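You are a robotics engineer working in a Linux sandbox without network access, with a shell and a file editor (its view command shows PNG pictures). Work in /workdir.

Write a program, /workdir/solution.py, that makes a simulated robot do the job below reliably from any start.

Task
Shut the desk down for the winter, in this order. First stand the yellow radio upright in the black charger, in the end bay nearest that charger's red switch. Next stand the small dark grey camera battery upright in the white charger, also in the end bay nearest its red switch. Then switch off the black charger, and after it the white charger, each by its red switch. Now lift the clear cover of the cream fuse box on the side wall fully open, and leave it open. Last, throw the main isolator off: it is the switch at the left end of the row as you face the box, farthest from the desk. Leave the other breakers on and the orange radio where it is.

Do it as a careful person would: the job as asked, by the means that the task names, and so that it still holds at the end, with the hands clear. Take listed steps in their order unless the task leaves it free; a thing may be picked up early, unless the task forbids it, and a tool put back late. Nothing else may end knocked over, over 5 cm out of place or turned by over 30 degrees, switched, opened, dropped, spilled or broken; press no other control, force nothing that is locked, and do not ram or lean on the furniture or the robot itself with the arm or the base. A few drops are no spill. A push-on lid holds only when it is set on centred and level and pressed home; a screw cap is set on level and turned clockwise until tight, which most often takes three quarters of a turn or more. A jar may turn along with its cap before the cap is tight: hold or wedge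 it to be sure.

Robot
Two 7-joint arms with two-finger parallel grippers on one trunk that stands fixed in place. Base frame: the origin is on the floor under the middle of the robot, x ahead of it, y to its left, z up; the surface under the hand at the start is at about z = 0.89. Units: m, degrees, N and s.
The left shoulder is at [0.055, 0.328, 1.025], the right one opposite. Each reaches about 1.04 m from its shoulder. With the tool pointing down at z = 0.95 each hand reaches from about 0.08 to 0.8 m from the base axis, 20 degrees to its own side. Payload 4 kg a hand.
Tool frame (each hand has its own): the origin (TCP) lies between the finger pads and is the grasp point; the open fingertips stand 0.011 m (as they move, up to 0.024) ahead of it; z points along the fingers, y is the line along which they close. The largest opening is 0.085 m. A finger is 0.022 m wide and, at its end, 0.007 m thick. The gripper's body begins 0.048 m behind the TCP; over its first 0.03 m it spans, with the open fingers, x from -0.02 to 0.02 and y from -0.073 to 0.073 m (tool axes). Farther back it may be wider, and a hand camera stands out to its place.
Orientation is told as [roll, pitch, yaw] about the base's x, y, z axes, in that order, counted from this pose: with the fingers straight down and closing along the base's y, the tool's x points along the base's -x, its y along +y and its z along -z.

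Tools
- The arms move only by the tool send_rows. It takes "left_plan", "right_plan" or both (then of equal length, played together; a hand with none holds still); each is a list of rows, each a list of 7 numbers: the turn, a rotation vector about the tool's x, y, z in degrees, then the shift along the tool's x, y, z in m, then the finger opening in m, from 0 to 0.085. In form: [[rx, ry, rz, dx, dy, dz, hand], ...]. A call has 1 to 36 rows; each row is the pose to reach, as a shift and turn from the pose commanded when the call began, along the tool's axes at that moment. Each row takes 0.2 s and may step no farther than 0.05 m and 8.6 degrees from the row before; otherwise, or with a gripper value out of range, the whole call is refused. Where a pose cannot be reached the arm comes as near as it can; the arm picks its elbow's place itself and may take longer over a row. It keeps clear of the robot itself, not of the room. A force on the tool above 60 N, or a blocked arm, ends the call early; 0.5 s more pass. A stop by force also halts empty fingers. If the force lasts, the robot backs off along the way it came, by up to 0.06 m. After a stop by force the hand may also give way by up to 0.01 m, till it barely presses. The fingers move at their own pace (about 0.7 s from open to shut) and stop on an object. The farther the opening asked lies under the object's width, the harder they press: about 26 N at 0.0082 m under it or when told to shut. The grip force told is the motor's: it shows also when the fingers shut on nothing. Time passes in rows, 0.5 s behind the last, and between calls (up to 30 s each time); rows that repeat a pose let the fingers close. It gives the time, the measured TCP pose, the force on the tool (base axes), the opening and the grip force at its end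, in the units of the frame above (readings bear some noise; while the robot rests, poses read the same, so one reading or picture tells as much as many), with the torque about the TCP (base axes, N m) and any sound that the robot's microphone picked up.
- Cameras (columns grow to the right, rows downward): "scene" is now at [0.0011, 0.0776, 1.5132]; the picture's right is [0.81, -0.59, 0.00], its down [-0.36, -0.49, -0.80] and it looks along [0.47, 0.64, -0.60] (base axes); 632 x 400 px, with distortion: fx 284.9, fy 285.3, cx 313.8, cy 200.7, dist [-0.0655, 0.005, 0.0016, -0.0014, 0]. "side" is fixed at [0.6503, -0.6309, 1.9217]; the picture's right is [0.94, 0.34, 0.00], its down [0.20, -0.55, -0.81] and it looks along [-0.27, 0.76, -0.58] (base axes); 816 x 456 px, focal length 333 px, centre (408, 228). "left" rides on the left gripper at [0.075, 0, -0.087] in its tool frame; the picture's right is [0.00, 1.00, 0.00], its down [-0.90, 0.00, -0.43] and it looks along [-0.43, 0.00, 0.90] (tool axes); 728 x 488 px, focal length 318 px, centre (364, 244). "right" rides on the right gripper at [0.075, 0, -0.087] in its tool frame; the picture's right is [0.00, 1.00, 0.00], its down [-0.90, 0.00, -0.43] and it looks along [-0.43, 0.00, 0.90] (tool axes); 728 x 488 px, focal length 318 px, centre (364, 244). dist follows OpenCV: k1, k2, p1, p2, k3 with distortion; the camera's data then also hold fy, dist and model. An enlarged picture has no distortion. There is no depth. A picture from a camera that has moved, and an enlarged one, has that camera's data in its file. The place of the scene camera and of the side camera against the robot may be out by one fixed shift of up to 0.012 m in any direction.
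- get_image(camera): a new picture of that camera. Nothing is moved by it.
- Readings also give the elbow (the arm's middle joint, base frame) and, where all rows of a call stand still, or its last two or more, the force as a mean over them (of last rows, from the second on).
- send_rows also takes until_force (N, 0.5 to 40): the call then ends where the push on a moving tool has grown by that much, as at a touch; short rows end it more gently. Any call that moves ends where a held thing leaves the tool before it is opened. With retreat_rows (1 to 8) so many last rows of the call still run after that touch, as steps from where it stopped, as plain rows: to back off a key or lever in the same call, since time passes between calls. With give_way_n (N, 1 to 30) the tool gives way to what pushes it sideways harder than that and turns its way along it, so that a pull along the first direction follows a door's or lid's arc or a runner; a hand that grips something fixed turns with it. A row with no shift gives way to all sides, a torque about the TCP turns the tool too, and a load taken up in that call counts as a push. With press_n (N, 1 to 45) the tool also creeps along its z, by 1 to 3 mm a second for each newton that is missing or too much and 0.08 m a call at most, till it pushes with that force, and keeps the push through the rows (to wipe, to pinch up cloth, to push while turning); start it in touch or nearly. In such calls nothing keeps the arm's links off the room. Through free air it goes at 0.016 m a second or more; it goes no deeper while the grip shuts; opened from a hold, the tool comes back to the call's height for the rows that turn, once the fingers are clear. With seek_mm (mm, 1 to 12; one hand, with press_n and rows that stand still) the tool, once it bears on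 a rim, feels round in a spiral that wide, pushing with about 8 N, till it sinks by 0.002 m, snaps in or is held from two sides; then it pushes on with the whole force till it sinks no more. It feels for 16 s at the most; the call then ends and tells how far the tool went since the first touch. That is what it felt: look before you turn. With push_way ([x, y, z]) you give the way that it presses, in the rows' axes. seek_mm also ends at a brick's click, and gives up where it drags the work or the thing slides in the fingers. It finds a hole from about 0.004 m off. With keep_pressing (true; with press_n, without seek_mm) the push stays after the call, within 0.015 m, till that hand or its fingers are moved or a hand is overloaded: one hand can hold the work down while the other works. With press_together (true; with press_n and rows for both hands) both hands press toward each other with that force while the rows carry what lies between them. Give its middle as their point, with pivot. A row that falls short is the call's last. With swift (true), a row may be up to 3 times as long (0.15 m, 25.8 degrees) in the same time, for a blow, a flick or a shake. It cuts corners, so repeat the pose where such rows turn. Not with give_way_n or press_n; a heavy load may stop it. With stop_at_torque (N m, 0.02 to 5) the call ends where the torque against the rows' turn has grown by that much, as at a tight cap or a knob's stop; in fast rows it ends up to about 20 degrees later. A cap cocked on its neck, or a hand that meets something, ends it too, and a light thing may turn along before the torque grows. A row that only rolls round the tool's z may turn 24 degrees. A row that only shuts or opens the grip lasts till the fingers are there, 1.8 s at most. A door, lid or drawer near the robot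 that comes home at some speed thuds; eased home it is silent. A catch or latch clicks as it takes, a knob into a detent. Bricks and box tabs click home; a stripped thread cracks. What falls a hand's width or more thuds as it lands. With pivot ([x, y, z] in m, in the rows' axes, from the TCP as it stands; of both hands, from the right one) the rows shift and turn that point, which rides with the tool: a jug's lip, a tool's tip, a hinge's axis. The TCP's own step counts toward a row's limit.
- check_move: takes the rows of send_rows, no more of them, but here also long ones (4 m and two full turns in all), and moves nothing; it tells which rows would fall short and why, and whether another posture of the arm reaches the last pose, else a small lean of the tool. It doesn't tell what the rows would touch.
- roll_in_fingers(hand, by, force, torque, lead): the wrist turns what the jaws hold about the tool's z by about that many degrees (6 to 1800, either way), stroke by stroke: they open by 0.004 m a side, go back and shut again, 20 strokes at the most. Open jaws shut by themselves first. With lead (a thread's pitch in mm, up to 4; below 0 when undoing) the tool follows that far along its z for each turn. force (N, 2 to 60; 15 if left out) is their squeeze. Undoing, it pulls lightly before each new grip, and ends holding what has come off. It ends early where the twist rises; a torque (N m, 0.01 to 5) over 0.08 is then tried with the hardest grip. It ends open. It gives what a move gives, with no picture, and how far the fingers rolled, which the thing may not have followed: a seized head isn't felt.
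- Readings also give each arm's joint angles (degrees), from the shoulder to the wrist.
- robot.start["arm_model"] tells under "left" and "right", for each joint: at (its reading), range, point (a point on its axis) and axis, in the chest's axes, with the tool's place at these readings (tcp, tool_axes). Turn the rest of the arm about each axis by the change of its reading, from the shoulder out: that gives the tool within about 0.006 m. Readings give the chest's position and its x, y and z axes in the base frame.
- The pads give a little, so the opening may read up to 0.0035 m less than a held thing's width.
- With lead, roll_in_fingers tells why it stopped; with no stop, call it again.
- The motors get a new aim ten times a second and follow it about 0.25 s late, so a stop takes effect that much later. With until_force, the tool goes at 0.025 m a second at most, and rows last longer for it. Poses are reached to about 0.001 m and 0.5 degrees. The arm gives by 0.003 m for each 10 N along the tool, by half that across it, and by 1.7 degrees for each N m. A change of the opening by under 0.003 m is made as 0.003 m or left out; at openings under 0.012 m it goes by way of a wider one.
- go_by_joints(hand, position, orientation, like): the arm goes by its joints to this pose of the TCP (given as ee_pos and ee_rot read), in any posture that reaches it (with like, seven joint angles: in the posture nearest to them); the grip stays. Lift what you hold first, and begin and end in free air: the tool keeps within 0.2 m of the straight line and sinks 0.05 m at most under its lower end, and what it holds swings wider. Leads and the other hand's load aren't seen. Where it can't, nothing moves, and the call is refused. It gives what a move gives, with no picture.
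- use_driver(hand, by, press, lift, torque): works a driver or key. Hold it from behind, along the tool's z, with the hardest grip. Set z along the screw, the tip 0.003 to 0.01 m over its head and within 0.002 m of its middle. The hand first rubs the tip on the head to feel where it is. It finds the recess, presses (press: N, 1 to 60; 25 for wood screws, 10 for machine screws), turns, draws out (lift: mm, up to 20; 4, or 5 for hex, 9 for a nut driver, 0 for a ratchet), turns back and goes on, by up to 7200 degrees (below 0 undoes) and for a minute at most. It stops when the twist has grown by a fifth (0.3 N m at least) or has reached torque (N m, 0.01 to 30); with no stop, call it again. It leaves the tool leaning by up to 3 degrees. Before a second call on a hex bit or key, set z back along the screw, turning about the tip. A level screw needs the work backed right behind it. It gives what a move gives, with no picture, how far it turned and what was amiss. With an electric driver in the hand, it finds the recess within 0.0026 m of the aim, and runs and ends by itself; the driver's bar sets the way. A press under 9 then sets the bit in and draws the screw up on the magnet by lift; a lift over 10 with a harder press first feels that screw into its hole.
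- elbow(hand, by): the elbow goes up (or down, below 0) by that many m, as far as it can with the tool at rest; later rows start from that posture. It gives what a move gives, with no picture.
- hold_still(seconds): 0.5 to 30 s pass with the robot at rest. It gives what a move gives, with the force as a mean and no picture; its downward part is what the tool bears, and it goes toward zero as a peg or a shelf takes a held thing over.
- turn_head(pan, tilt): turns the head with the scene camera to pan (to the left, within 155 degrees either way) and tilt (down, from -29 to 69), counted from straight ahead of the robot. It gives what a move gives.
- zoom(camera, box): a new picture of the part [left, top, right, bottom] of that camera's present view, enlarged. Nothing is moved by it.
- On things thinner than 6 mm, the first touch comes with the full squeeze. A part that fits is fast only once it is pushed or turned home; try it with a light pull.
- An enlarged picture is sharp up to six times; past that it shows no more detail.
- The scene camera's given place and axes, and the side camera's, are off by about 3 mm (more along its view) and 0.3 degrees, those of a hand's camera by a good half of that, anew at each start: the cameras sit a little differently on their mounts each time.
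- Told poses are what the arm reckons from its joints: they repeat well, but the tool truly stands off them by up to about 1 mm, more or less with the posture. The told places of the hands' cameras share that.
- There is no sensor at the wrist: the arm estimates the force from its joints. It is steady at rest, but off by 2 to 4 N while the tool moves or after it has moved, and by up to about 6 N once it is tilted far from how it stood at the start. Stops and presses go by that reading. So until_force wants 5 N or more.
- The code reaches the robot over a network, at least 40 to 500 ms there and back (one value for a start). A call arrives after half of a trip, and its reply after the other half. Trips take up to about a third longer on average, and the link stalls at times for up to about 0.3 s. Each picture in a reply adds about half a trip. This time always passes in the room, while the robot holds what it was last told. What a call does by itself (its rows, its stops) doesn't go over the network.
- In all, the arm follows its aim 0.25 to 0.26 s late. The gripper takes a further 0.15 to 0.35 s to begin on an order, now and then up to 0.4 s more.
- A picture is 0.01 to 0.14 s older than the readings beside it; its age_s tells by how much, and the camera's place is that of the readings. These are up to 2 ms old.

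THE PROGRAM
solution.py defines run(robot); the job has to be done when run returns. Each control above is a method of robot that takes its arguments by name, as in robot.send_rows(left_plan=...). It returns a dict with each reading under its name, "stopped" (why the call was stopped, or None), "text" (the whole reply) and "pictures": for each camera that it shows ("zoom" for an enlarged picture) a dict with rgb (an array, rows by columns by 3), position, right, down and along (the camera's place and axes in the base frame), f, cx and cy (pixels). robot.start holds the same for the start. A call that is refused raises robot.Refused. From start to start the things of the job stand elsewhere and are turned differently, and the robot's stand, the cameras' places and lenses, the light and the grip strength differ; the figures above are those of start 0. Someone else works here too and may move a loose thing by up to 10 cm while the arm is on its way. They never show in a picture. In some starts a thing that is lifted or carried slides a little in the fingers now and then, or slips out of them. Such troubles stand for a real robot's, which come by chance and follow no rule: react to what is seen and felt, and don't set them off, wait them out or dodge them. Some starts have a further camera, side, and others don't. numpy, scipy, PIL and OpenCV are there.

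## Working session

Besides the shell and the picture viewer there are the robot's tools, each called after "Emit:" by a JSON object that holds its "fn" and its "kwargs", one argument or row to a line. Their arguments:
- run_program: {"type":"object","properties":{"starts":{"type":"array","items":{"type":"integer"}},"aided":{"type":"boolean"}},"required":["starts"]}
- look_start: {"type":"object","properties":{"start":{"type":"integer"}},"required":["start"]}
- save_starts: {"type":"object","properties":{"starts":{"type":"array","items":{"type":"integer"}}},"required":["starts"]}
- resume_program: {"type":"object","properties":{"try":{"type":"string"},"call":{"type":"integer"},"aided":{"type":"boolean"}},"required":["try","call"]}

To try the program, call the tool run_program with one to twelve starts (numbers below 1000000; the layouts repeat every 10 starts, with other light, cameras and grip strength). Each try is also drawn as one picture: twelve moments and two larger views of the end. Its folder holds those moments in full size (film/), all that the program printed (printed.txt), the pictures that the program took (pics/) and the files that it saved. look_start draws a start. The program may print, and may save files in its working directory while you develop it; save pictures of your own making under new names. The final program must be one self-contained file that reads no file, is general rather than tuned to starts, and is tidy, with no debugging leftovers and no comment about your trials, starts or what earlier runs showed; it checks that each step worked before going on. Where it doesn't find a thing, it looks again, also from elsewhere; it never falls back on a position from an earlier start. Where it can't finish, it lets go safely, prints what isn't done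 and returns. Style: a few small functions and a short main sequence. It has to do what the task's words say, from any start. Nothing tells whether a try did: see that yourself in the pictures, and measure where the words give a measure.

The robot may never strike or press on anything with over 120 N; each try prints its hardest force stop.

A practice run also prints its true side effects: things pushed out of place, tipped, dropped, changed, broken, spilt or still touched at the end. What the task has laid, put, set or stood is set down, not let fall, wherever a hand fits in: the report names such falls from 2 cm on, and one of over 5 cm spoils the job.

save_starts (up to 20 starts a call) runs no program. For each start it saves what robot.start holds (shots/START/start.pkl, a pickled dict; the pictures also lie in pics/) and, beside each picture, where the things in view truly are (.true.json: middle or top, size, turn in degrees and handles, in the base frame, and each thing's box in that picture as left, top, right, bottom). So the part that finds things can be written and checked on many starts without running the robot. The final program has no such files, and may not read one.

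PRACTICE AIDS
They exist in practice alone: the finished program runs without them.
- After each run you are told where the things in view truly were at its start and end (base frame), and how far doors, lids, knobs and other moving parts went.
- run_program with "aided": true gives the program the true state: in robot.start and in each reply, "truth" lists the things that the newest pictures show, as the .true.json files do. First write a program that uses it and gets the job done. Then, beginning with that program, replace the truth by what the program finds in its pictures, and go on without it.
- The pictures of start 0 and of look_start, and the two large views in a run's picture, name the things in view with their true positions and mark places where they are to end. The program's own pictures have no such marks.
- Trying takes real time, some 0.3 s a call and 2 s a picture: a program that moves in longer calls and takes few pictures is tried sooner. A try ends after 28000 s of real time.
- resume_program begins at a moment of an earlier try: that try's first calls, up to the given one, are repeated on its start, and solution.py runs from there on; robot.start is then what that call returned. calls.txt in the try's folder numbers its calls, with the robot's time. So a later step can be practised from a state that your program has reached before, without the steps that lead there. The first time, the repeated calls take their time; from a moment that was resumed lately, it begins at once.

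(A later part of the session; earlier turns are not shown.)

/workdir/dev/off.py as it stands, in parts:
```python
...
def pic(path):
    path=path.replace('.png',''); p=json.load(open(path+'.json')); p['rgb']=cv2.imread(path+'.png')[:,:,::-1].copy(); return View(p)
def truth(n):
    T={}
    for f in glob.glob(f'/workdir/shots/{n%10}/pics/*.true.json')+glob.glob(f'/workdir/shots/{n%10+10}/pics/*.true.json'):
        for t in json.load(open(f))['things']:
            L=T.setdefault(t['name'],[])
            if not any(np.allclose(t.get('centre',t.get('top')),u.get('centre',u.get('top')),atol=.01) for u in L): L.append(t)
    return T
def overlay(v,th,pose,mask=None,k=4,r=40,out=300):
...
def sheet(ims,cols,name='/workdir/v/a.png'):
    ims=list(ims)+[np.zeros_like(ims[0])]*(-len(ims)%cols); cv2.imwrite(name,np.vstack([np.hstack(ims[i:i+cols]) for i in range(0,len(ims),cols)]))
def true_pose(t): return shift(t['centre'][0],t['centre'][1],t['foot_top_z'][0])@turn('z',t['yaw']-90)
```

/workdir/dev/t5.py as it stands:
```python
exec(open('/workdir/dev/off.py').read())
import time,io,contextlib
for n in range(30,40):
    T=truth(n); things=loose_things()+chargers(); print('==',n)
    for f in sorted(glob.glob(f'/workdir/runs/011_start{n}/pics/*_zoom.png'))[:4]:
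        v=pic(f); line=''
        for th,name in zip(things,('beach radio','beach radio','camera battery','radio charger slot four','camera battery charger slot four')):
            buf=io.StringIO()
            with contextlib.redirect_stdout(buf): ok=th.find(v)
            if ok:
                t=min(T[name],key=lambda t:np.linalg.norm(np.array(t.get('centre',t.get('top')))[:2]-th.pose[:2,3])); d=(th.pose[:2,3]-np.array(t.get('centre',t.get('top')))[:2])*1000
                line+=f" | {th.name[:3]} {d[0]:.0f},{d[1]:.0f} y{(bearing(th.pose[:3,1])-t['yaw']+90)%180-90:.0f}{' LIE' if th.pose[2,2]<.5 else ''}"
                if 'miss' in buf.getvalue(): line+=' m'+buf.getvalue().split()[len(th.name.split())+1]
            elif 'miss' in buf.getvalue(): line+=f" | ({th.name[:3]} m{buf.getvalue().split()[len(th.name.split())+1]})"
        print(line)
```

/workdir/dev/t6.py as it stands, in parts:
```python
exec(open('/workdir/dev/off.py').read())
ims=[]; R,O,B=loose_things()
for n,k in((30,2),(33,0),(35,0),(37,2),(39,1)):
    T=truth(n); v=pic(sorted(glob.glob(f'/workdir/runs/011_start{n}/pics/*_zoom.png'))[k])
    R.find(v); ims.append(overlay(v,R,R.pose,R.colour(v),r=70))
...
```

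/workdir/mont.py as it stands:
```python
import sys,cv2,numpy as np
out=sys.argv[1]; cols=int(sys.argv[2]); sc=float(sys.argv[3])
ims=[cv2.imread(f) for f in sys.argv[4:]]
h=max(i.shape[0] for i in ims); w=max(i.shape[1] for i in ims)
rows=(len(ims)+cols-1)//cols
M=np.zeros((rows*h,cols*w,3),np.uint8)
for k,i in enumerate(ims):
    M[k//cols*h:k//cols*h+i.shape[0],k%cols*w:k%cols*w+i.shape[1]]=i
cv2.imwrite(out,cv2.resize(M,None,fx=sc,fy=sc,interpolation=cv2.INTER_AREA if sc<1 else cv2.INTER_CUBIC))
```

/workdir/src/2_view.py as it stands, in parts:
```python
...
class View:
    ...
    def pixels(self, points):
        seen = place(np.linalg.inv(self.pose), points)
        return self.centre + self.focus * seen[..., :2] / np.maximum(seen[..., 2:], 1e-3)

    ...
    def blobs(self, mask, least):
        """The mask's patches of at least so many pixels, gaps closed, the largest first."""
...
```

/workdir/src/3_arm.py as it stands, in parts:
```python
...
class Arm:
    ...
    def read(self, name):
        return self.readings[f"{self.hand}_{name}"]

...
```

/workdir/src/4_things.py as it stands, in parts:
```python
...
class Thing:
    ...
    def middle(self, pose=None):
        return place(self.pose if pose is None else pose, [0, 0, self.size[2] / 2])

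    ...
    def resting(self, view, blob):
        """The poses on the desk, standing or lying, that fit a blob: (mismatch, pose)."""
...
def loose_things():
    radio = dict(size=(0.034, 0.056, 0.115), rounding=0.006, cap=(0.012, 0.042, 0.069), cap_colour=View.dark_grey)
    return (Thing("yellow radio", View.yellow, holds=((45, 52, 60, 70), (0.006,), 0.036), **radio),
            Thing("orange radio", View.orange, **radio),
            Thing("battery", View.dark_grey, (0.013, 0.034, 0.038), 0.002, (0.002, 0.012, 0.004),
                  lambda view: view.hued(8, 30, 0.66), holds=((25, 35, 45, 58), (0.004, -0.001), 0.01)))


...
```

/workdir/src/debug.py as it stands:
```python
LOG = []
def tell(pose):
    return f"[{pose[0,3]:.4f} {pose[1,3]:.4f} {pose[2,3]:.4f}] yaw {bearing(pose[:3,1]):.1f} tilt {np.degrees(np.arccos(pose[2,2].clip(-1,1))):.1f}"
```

```bash
cd /workdir; cat src/t_phys.py; cat src/t_tog.py; python3 dev/t5.py
```

```text
def show(a,tag=''): print(tag,a.read('ee_pos'),'F',a.read('contact_force'),a.readings['stopped'],[l for l in a.readings['text'].split('\n') if 'sound' in l or 'hear' in l])
def tr(c,name,cam='side'):
    r=c.robot.get_image(camera=cam); print('   ',[(t['name'],t.get('now'),t.get('pivot')) for t in r['truth'] if name in t['name'] and 'now' in t])
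def run(robot):
    c=Cell(robot); I=np.eye(4)
    c.things['room']=[box(I,(0.8,2),(-2,2),(0,3)),box(I,(0.66,2),(-2,2),(1.23,3)),box(I,(0.2,2),(-2,2),(0,1.08)),box(I,(-0.2,2),(0.81,2),(0,3))]
    F=shift(0.1,0.863,1.473)@turn('z',90)
    def hook(phi,R):
        k=min(1,max(phi,0)/60); p=place(turn('y',phi),[-0.023-0.02*k,0,-0.126+0.009*k])
        return F@shift(*p)@R@shift(0.011,0,-0.024)
    opts=[]
    for az,t in product((0,-20,20,-40,40),(100,110,120,130)):
        R=aim(az,t); opts.append((abs(az)/40+abs(t-120)/20,[shift(0,-0.06,-0.02)@hook(0,R),shift(0,0,-0.02)@hook(0,R),hook(0,R),hook(50,R),hook(105,R)],(az,t)))
    a,poses,note=c.begin(opts,0.0); R=aim(*note); print(note,a.read('joint angles'))
    a.move(poses[0]); a.move(poses[1],until_force=10); robot.get_image(camera=a.hand)
    for phi in(0,10,20,30,40,50,60):
        a.send([hook(phi,R)],until_force=20); show(a,phi); tr(c,'cover')
    a.send([shift(z=-0.01)@a.pose]); robot.hold_still(seconds=1); tr(c,'cover')
    for phi in(60,70,80,90):
        a.send([hook(phi,R)],until_force=20); show(a,phi); tr(c,'cover')
    a.send([hook(100,R),hook(110,R)],pace=0.003,until_force=8); show(a,'end'); print(hook(100,R)[:3,3]); tr(c,'cover')
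    a.move(shift(0,-0.02,-0.08)@a.pose); robot.hold_still(seconds=2); tr(c,'cover'); robot.get_image(camera=a.hand)
    R=aim(0,100); at=lambda x,z:F@shift(x,0.117,z)@R@shift(-0.011,0,-0.024)
    a.move(at(-0.14,-0.05)); robot.get_image(camera=a.hand)
    a.move(at(-0.06,-0.026),at(-0.022,-0.026),until_force=10); robot.get_image(camera=a.hand)
    for z in(-0.037,-0.043,-0.049,-0.055,-0.061):
        a.send([at(-0.022,z)],pace=0.003,until_force=25); show(a,z); tr(c,'main',a.hand)
    a.move(at(-0.14,-0.05)); robot.get_image(camera=a.hand)
    robot.turn_head(pan=85,tilt=5); robot.zoom(camera='scene',box=[200,130,430,270])
    c.things['room'].append(box(I,(-0.06,0.26),(0.72,2),(1.47,1.6)))
    for piv,t in(((0.634,0.066,0.912),10),((0.634,0.42,0.912),40)):
        R=aim(0,t); at=lambda x,z:shift(*piv)@shift(x,0,z)@R@shift(-0.011,0,-0.024)
        x0,z0=(0.019,0.013) if t==10 else (0.021,0.016)
        c.things['room'][2]=box(I,(0.2,2),(-2,2),(0,1.0)); c.things['o']=[box(I,(0.4,0.52),(0.27,0.56),(0,1.08))]
        a,poses,_=c.begin([(0,[at(x0-0.05,0.22),at(x0,0.05),at(x0,z0)],0)],0.0); a.move(poses[1]); a.move(poses[2],until_force=8); tr(c,'switch',a.hand)
        for k in range(1,9):
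            a.send([at(x0-0.003*k,z0+(0 if t==10 else min(0.004,0.001*k)))],pace=0.001,until_force=20); show(a,k); tr(c,'switch',a.hand)
        a.move(shift(z=0.08)@a.pose); tr(c,'switch',a.hand); a.move(poses[0])
def show(a,tag=''): print(tag,a.read('ee_pos'),'F',a.read('contact_force'),(a.readings['stopped'] or '')[:30],[l for l in a.readings['text'].split('\n') if 'heard' in l])
def tr(c,name,cam):
    r=c.robot.get_image(camera=cam); o=[(t.get('now'),t.get('pivot')) for t in r['truth'] if t['name']==name and 'now' in t]; print('     ',o); return o
def run(robot):
    c=Cell(robot); I=np.eye(4)
    c.things['room']=[box(I,(0.83,2),(-2,2),(0,3)),box(I,(0.67,2),(0.3,0.7),(1.25,3)),box(I,(0.2,2),(-2,2),(0,0.95)),box(I,(-0.2,2),(0.81,2),(0,3)),
       box(I,(0.4,0.52),(0.27,0.35),(0,1.08)),box(I,(0.44,0.52),(0.48,0.56),(0,1.08)),box(I,(0.54,0.72),(-0.23,-0.07),(0,1.1))]
    pts=np.array([(x,y,0.024-b) for x in(-.011,.011) for y in (-.007,.007) for b in np.arange(0,.03,.001)])
    P={'camera battery charger switch':(0.634,0.066,0.912),'radio charger switch':(0.634,0.42,0.912)}
    for name,az,t in (('camera battery charger switch',0,25),('camera battery charger switch',-40,40),('camera battery charger switch',0,40),('radio charger switch',0,25),('radio charger switch',65,30)):
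        R=aim(az,t); p=place(R,pts); low=p[:,2].min(); near=p[p[:,2]<low+0.010]; cx=near[near[:,0].argmin()]; far=near[:,0].max()
        at=lambda x,z:shift(*P[name])@shift(x-cx[0],-cx[1],z-low)@R
        start=at(0.017,0.010)
        try: a,poses,_=c.begin([(0,[shift(z=0.06)@start@shift(z=-0.08),start@shift(z=-0.04),start],0)],0.0)
        except Trouble as e: print(name,az,t,e); continue
        print(name,az,t); a.move(poses[1]); a.send([poses[2]],until_force=8); show(a,'in'); tr(c,name,a.hand)
        for x,z in((0.011,0.0115),(0.006,0.013),(-0.002,0.014)):
            a.send([at(x,z)],pace=0.002,until_force=20); show(a,x); o=tr(c,name,a.hand)
        a.move(a.pose@shift(z=-0.04)); o=tr(c,name,a.hand)
        if o: P[name]=o[0][1]
        w=far-cx[0]
        a.move(at(-0.022-w,0.04),at(-0.022-w,0.012),until_force=10); a.send([at(0.002-w,0.014)],pace=0.002,until_force=20); show(a,'back'); a.move(shift(z=0.03)@a.pose,poses[1]); o=tr(c,name,a.hand)
        if o: P[name]=o[0][1]
        a.move(poses[0])
== 30
 | yel 3,6 y-2 m1.27 | ora 4,6 y-7 m1.44 | (bat m5.19) | bla 5,9 y-0 | whi 4,9 y-0
 | yel -1,6 y-2 m1.16 | ora 1,5 y-5 m1.14 | (bat m18.97) | bla 1,7 y-0
 | yel -0,4 y-2 m1.27 | bat 2,7 y2 m0.51
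 | yel 2,4 y-2 m1.11 | ora 4,5 y-6 m1.01 | bat 4,7 y-1 m0.58 | whi 2,6 y-0
== 31
 | yel 13,-1 y1 m1.48 | ora 187,-108 y53 m0.63 | (bat m1.09) | bla 16,-2 y-0 | whi 17,-4 y-0
 | bat 13,-6 y-4 m0.92 | whi 16,-7 y1
 | (bat m3.37)
 | (bat m2.94)
== 32
 | (yel m1.78) | bat -7,-0 y0 m0.92 | whi -8,-0 y0
 | (yel m1.88) | (ora m1.73) | (bat m6.38) | bla -7,-2 y-0
 | (bat m1.86)
 | (bat m3.49)
== 33
 | yel 6,-4 y-2 m1.00 | ora 7,-6 y0 m0.82 | bat 6,-5 y-4 m0.73 | bla 6,-4 y-0 | whi 9,-6 y0
 | yel 3,-4 y-3 m1.05 | ora 3,-6 y-1 m0.61 | bat 5,-6 y-3 m0.64
 | bat 4,-5 y-2 m0.77
 | bat 6,-5 y-3 m0.77
== 34
 | (bat m5.29) | bla -8,-2 y0 | whi -7,-1 y0
 | ora -9,-4 y-4 m1.14 | (bat m4.87) | bla -5,-0 y0
 | yel -8,-2 y-2 m1.23 | (bat m1.80)
 | yel -8,-2 y-2 m1.14
== 35
 | (yel m2.37) | (ora m1.81) | bat 2,1 y-4 m1.02 | bla -1,-1 y-0 | whi -0,2 y-1
 | (yel m2.64) | (ora m2.32) | bat -1,0 y-5 m0.93 | bla -4,-3 y-1 | whi -1,2 y0
 | (bat m1.03)
 | (yel m2.31) | bat 1,-1 y-5 m1.02
== 36
 | (yel m1.75) | ora 2,-4 y-2 m1.02 | (bat m1.32) | bla 3,-3 y0
 | (yel m1.70) | ora -0,-5 y-3 m1.08 | (bat m1.17) | whi 2,-6 y0
 | yel -1,-4 y-5 m1.68 | (bat m1.44)
 | (yel m1.79) | (bat m1.41)
== 37
 | (yel m2.12) | (ora m1.76) | bat -8,0 y-3 m0.65 | bla -10,4 y-0
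 | (yel m2.10) | ora -6,4 y-4 m1.21 | bat -6,2 y-1 m0.71
 | (yel m1.89) | bat -3,1 y-3 m0.77
 | (yel m2.02) | bat -6,-1 y-2 m0.74
== 38
 | (bat m2.76) | bla -0,2 y1
 | yel -7,-2 y2 m1.35 | ora 68,246 y-81 m1.44 | (bat m2.38) | bla -9,-3 y-0 | whi -10,-2 y-0
 | yel -6,-4 y0 m1.40 | (bat m1.63) | whi -10,-4 y-1
 | yel -1,-2 y4 m1.34 | (bat m2.21) | whi -4,-2 y-1
== 39
 | yel -1,-2 y-1 m1.07 | (ora m1.86) | (bat m6.46) | bla 1,-2 y-0
 | yel -1,-5 y-2 m1.07 | (bat m1.05) | whi 2,-7 y1
 | (bat m3.06)
 | (bat m3.14)
```

View /workdir/start0/pics/000_side.png

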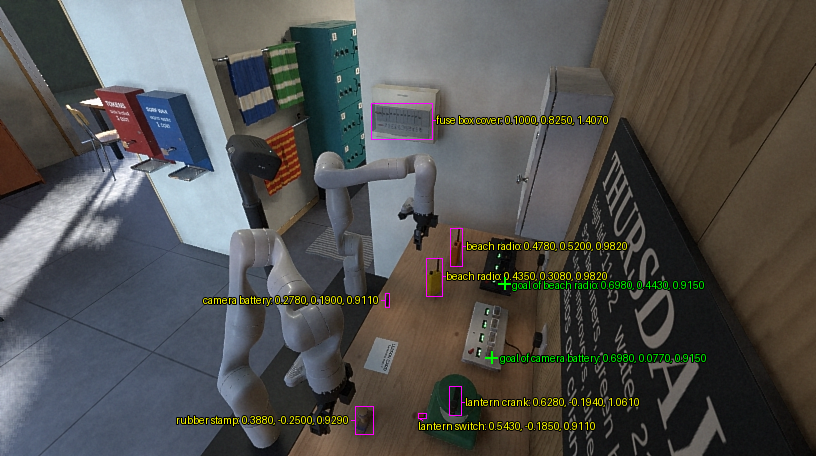

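View /workdir/start0/pics/000_scene.png

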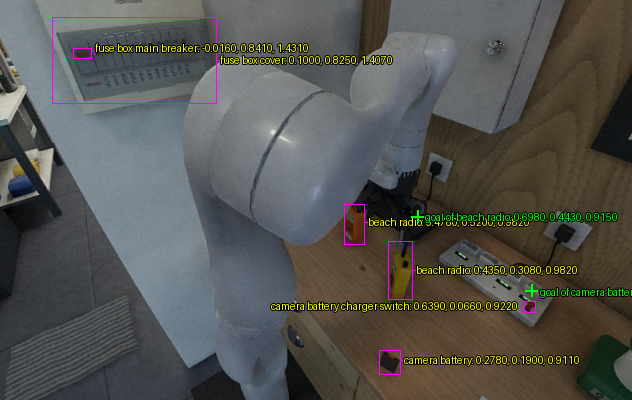

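```bash
cd /workdir; cat > dev/t7.py <<'EOF'
exec(open('/workdir/dev/off.py').read())
import io,contextlib
ims=[]
for n in range(30,40):
    yel,ora,bat=loose_things()
    for th in (yel,bat):
      best=None
      for f in sorted(glob.glob(f'/workdir/runs/011_start{n}/pics/*_zoom.png'))[:4]:
        v=pic(f); T=truth(n)
        t=[t for t in T['beach radio' if th is yel else 'camera battery']]
        for tt in t:
            p=true_pose(tt); c=v.pixels(th.middle(p))
            for b in v.blobs(th.colour(v),60):
                if b.whole and np.linalg.norm(b.middle-c)<15 and best is None:
                    m,pose=min(th.resting(v,b),key=lambda f:f[0]); best=overlay(v,th,pose,th.colour(v),r=50 if th is yel else 30,out=280); cv2.putText(best,f'{n} {m*1000:.1f}',(5,15),0,.5,(255,255,255))
      if best is not None: ims.append(best)
sheet(ims,5)
EOF
python3 dev/t7.py
```

```text
(no output)
```

View /workdir/v/a.png

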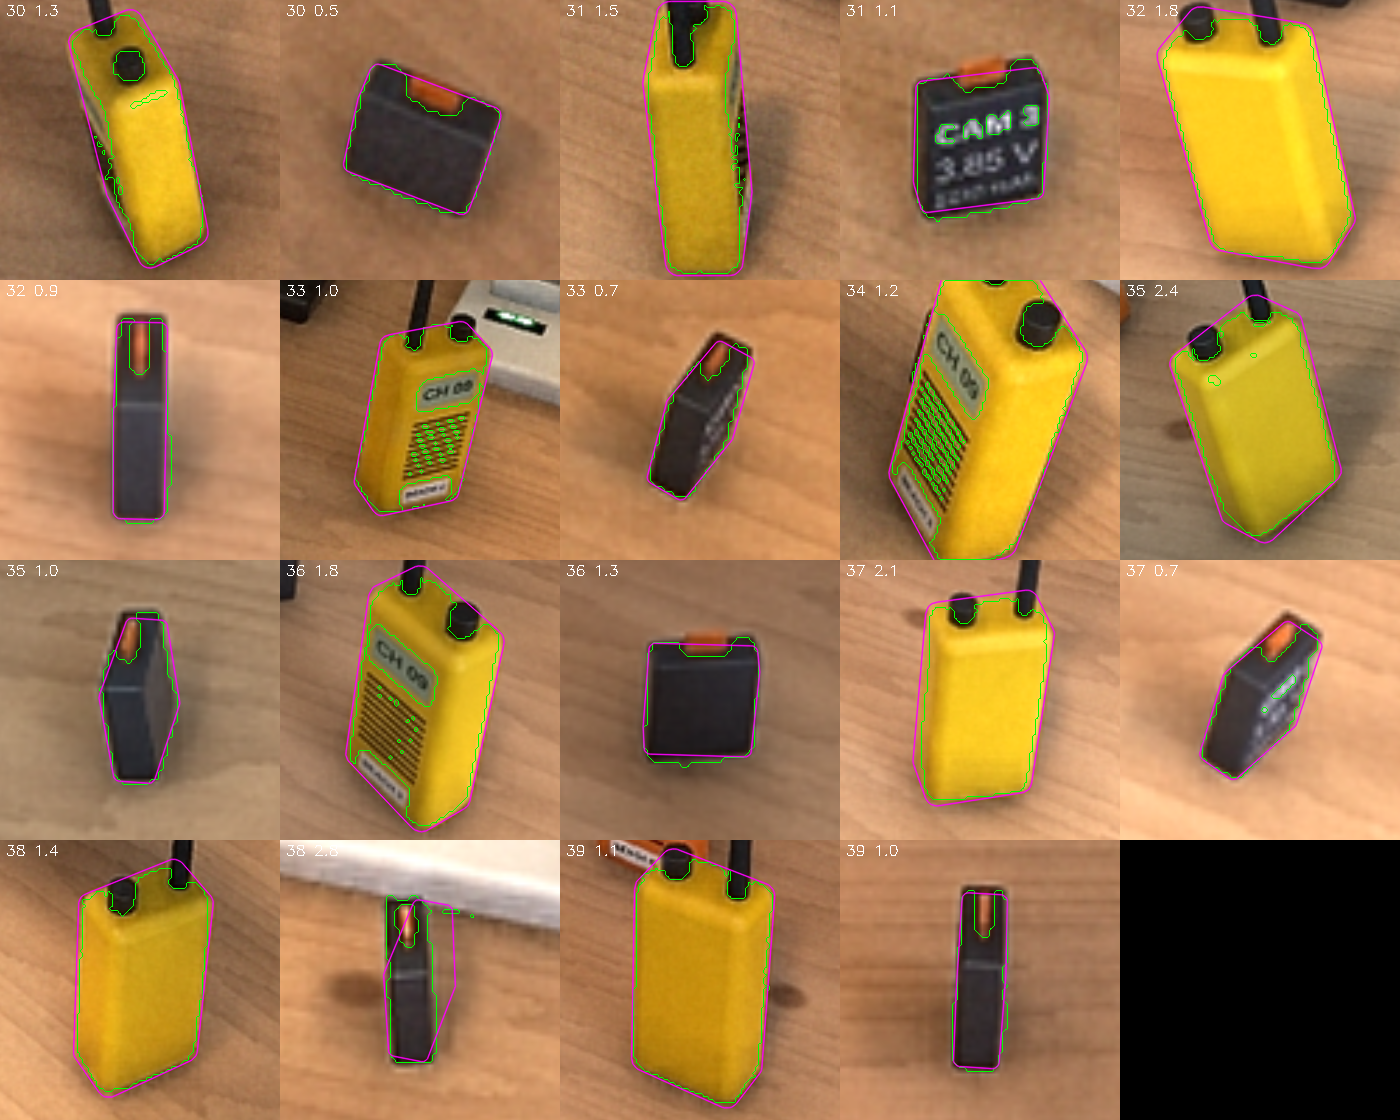

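```bash
cd /workdir; ls runs/011_start30/pics runs/009*/pics | head -70; python3 mont.py v/a.png 4 0.55 $(for n in 30 31 35 38; do ls runs/011_start$n/pics/*.png | grep -v 000_ | tail -4; done)
```

```text
runs/009_start20/pics:
000_left.json
000_left.png
000_right.json
000_right.png
000_scene.json
000_scene.png
000_side.json
000_side.png
020_left.json
020_left.png
022_side.json
022_side.png
024_side.json
024_side.png
027_side.json
027_side.png
029_side.json
029_side.png
031_side.json
031_side.png
034_side.json
034_side.png
036_side.json
036_side.png
039_side.json
039_side.png
042_side.json
042_side.png
044_side.json
044_side.png
046_side.json
046_side.png
049_side.json
049_side.png
051_side.json
051_side.png
055_side.json
055_side.png
056_left.json
056_left.png
058_left.json
058_left.png
061_left.json
061_left.png
063_left.json
063_left.png
065_left.json
065_left.png
067_left.json
067_left.png
070_left.json
070_left.png
072_left.json
072_left.png
074_left.json
074_left.png
076_zoom.json
076_zoom.png

runs/011_start30/pics:
000_left.json
000_left.png
000_right.json
000_right.png
000_scene.json
000_scene.png
000_side.json
000_side.png
010_zoom.json
```

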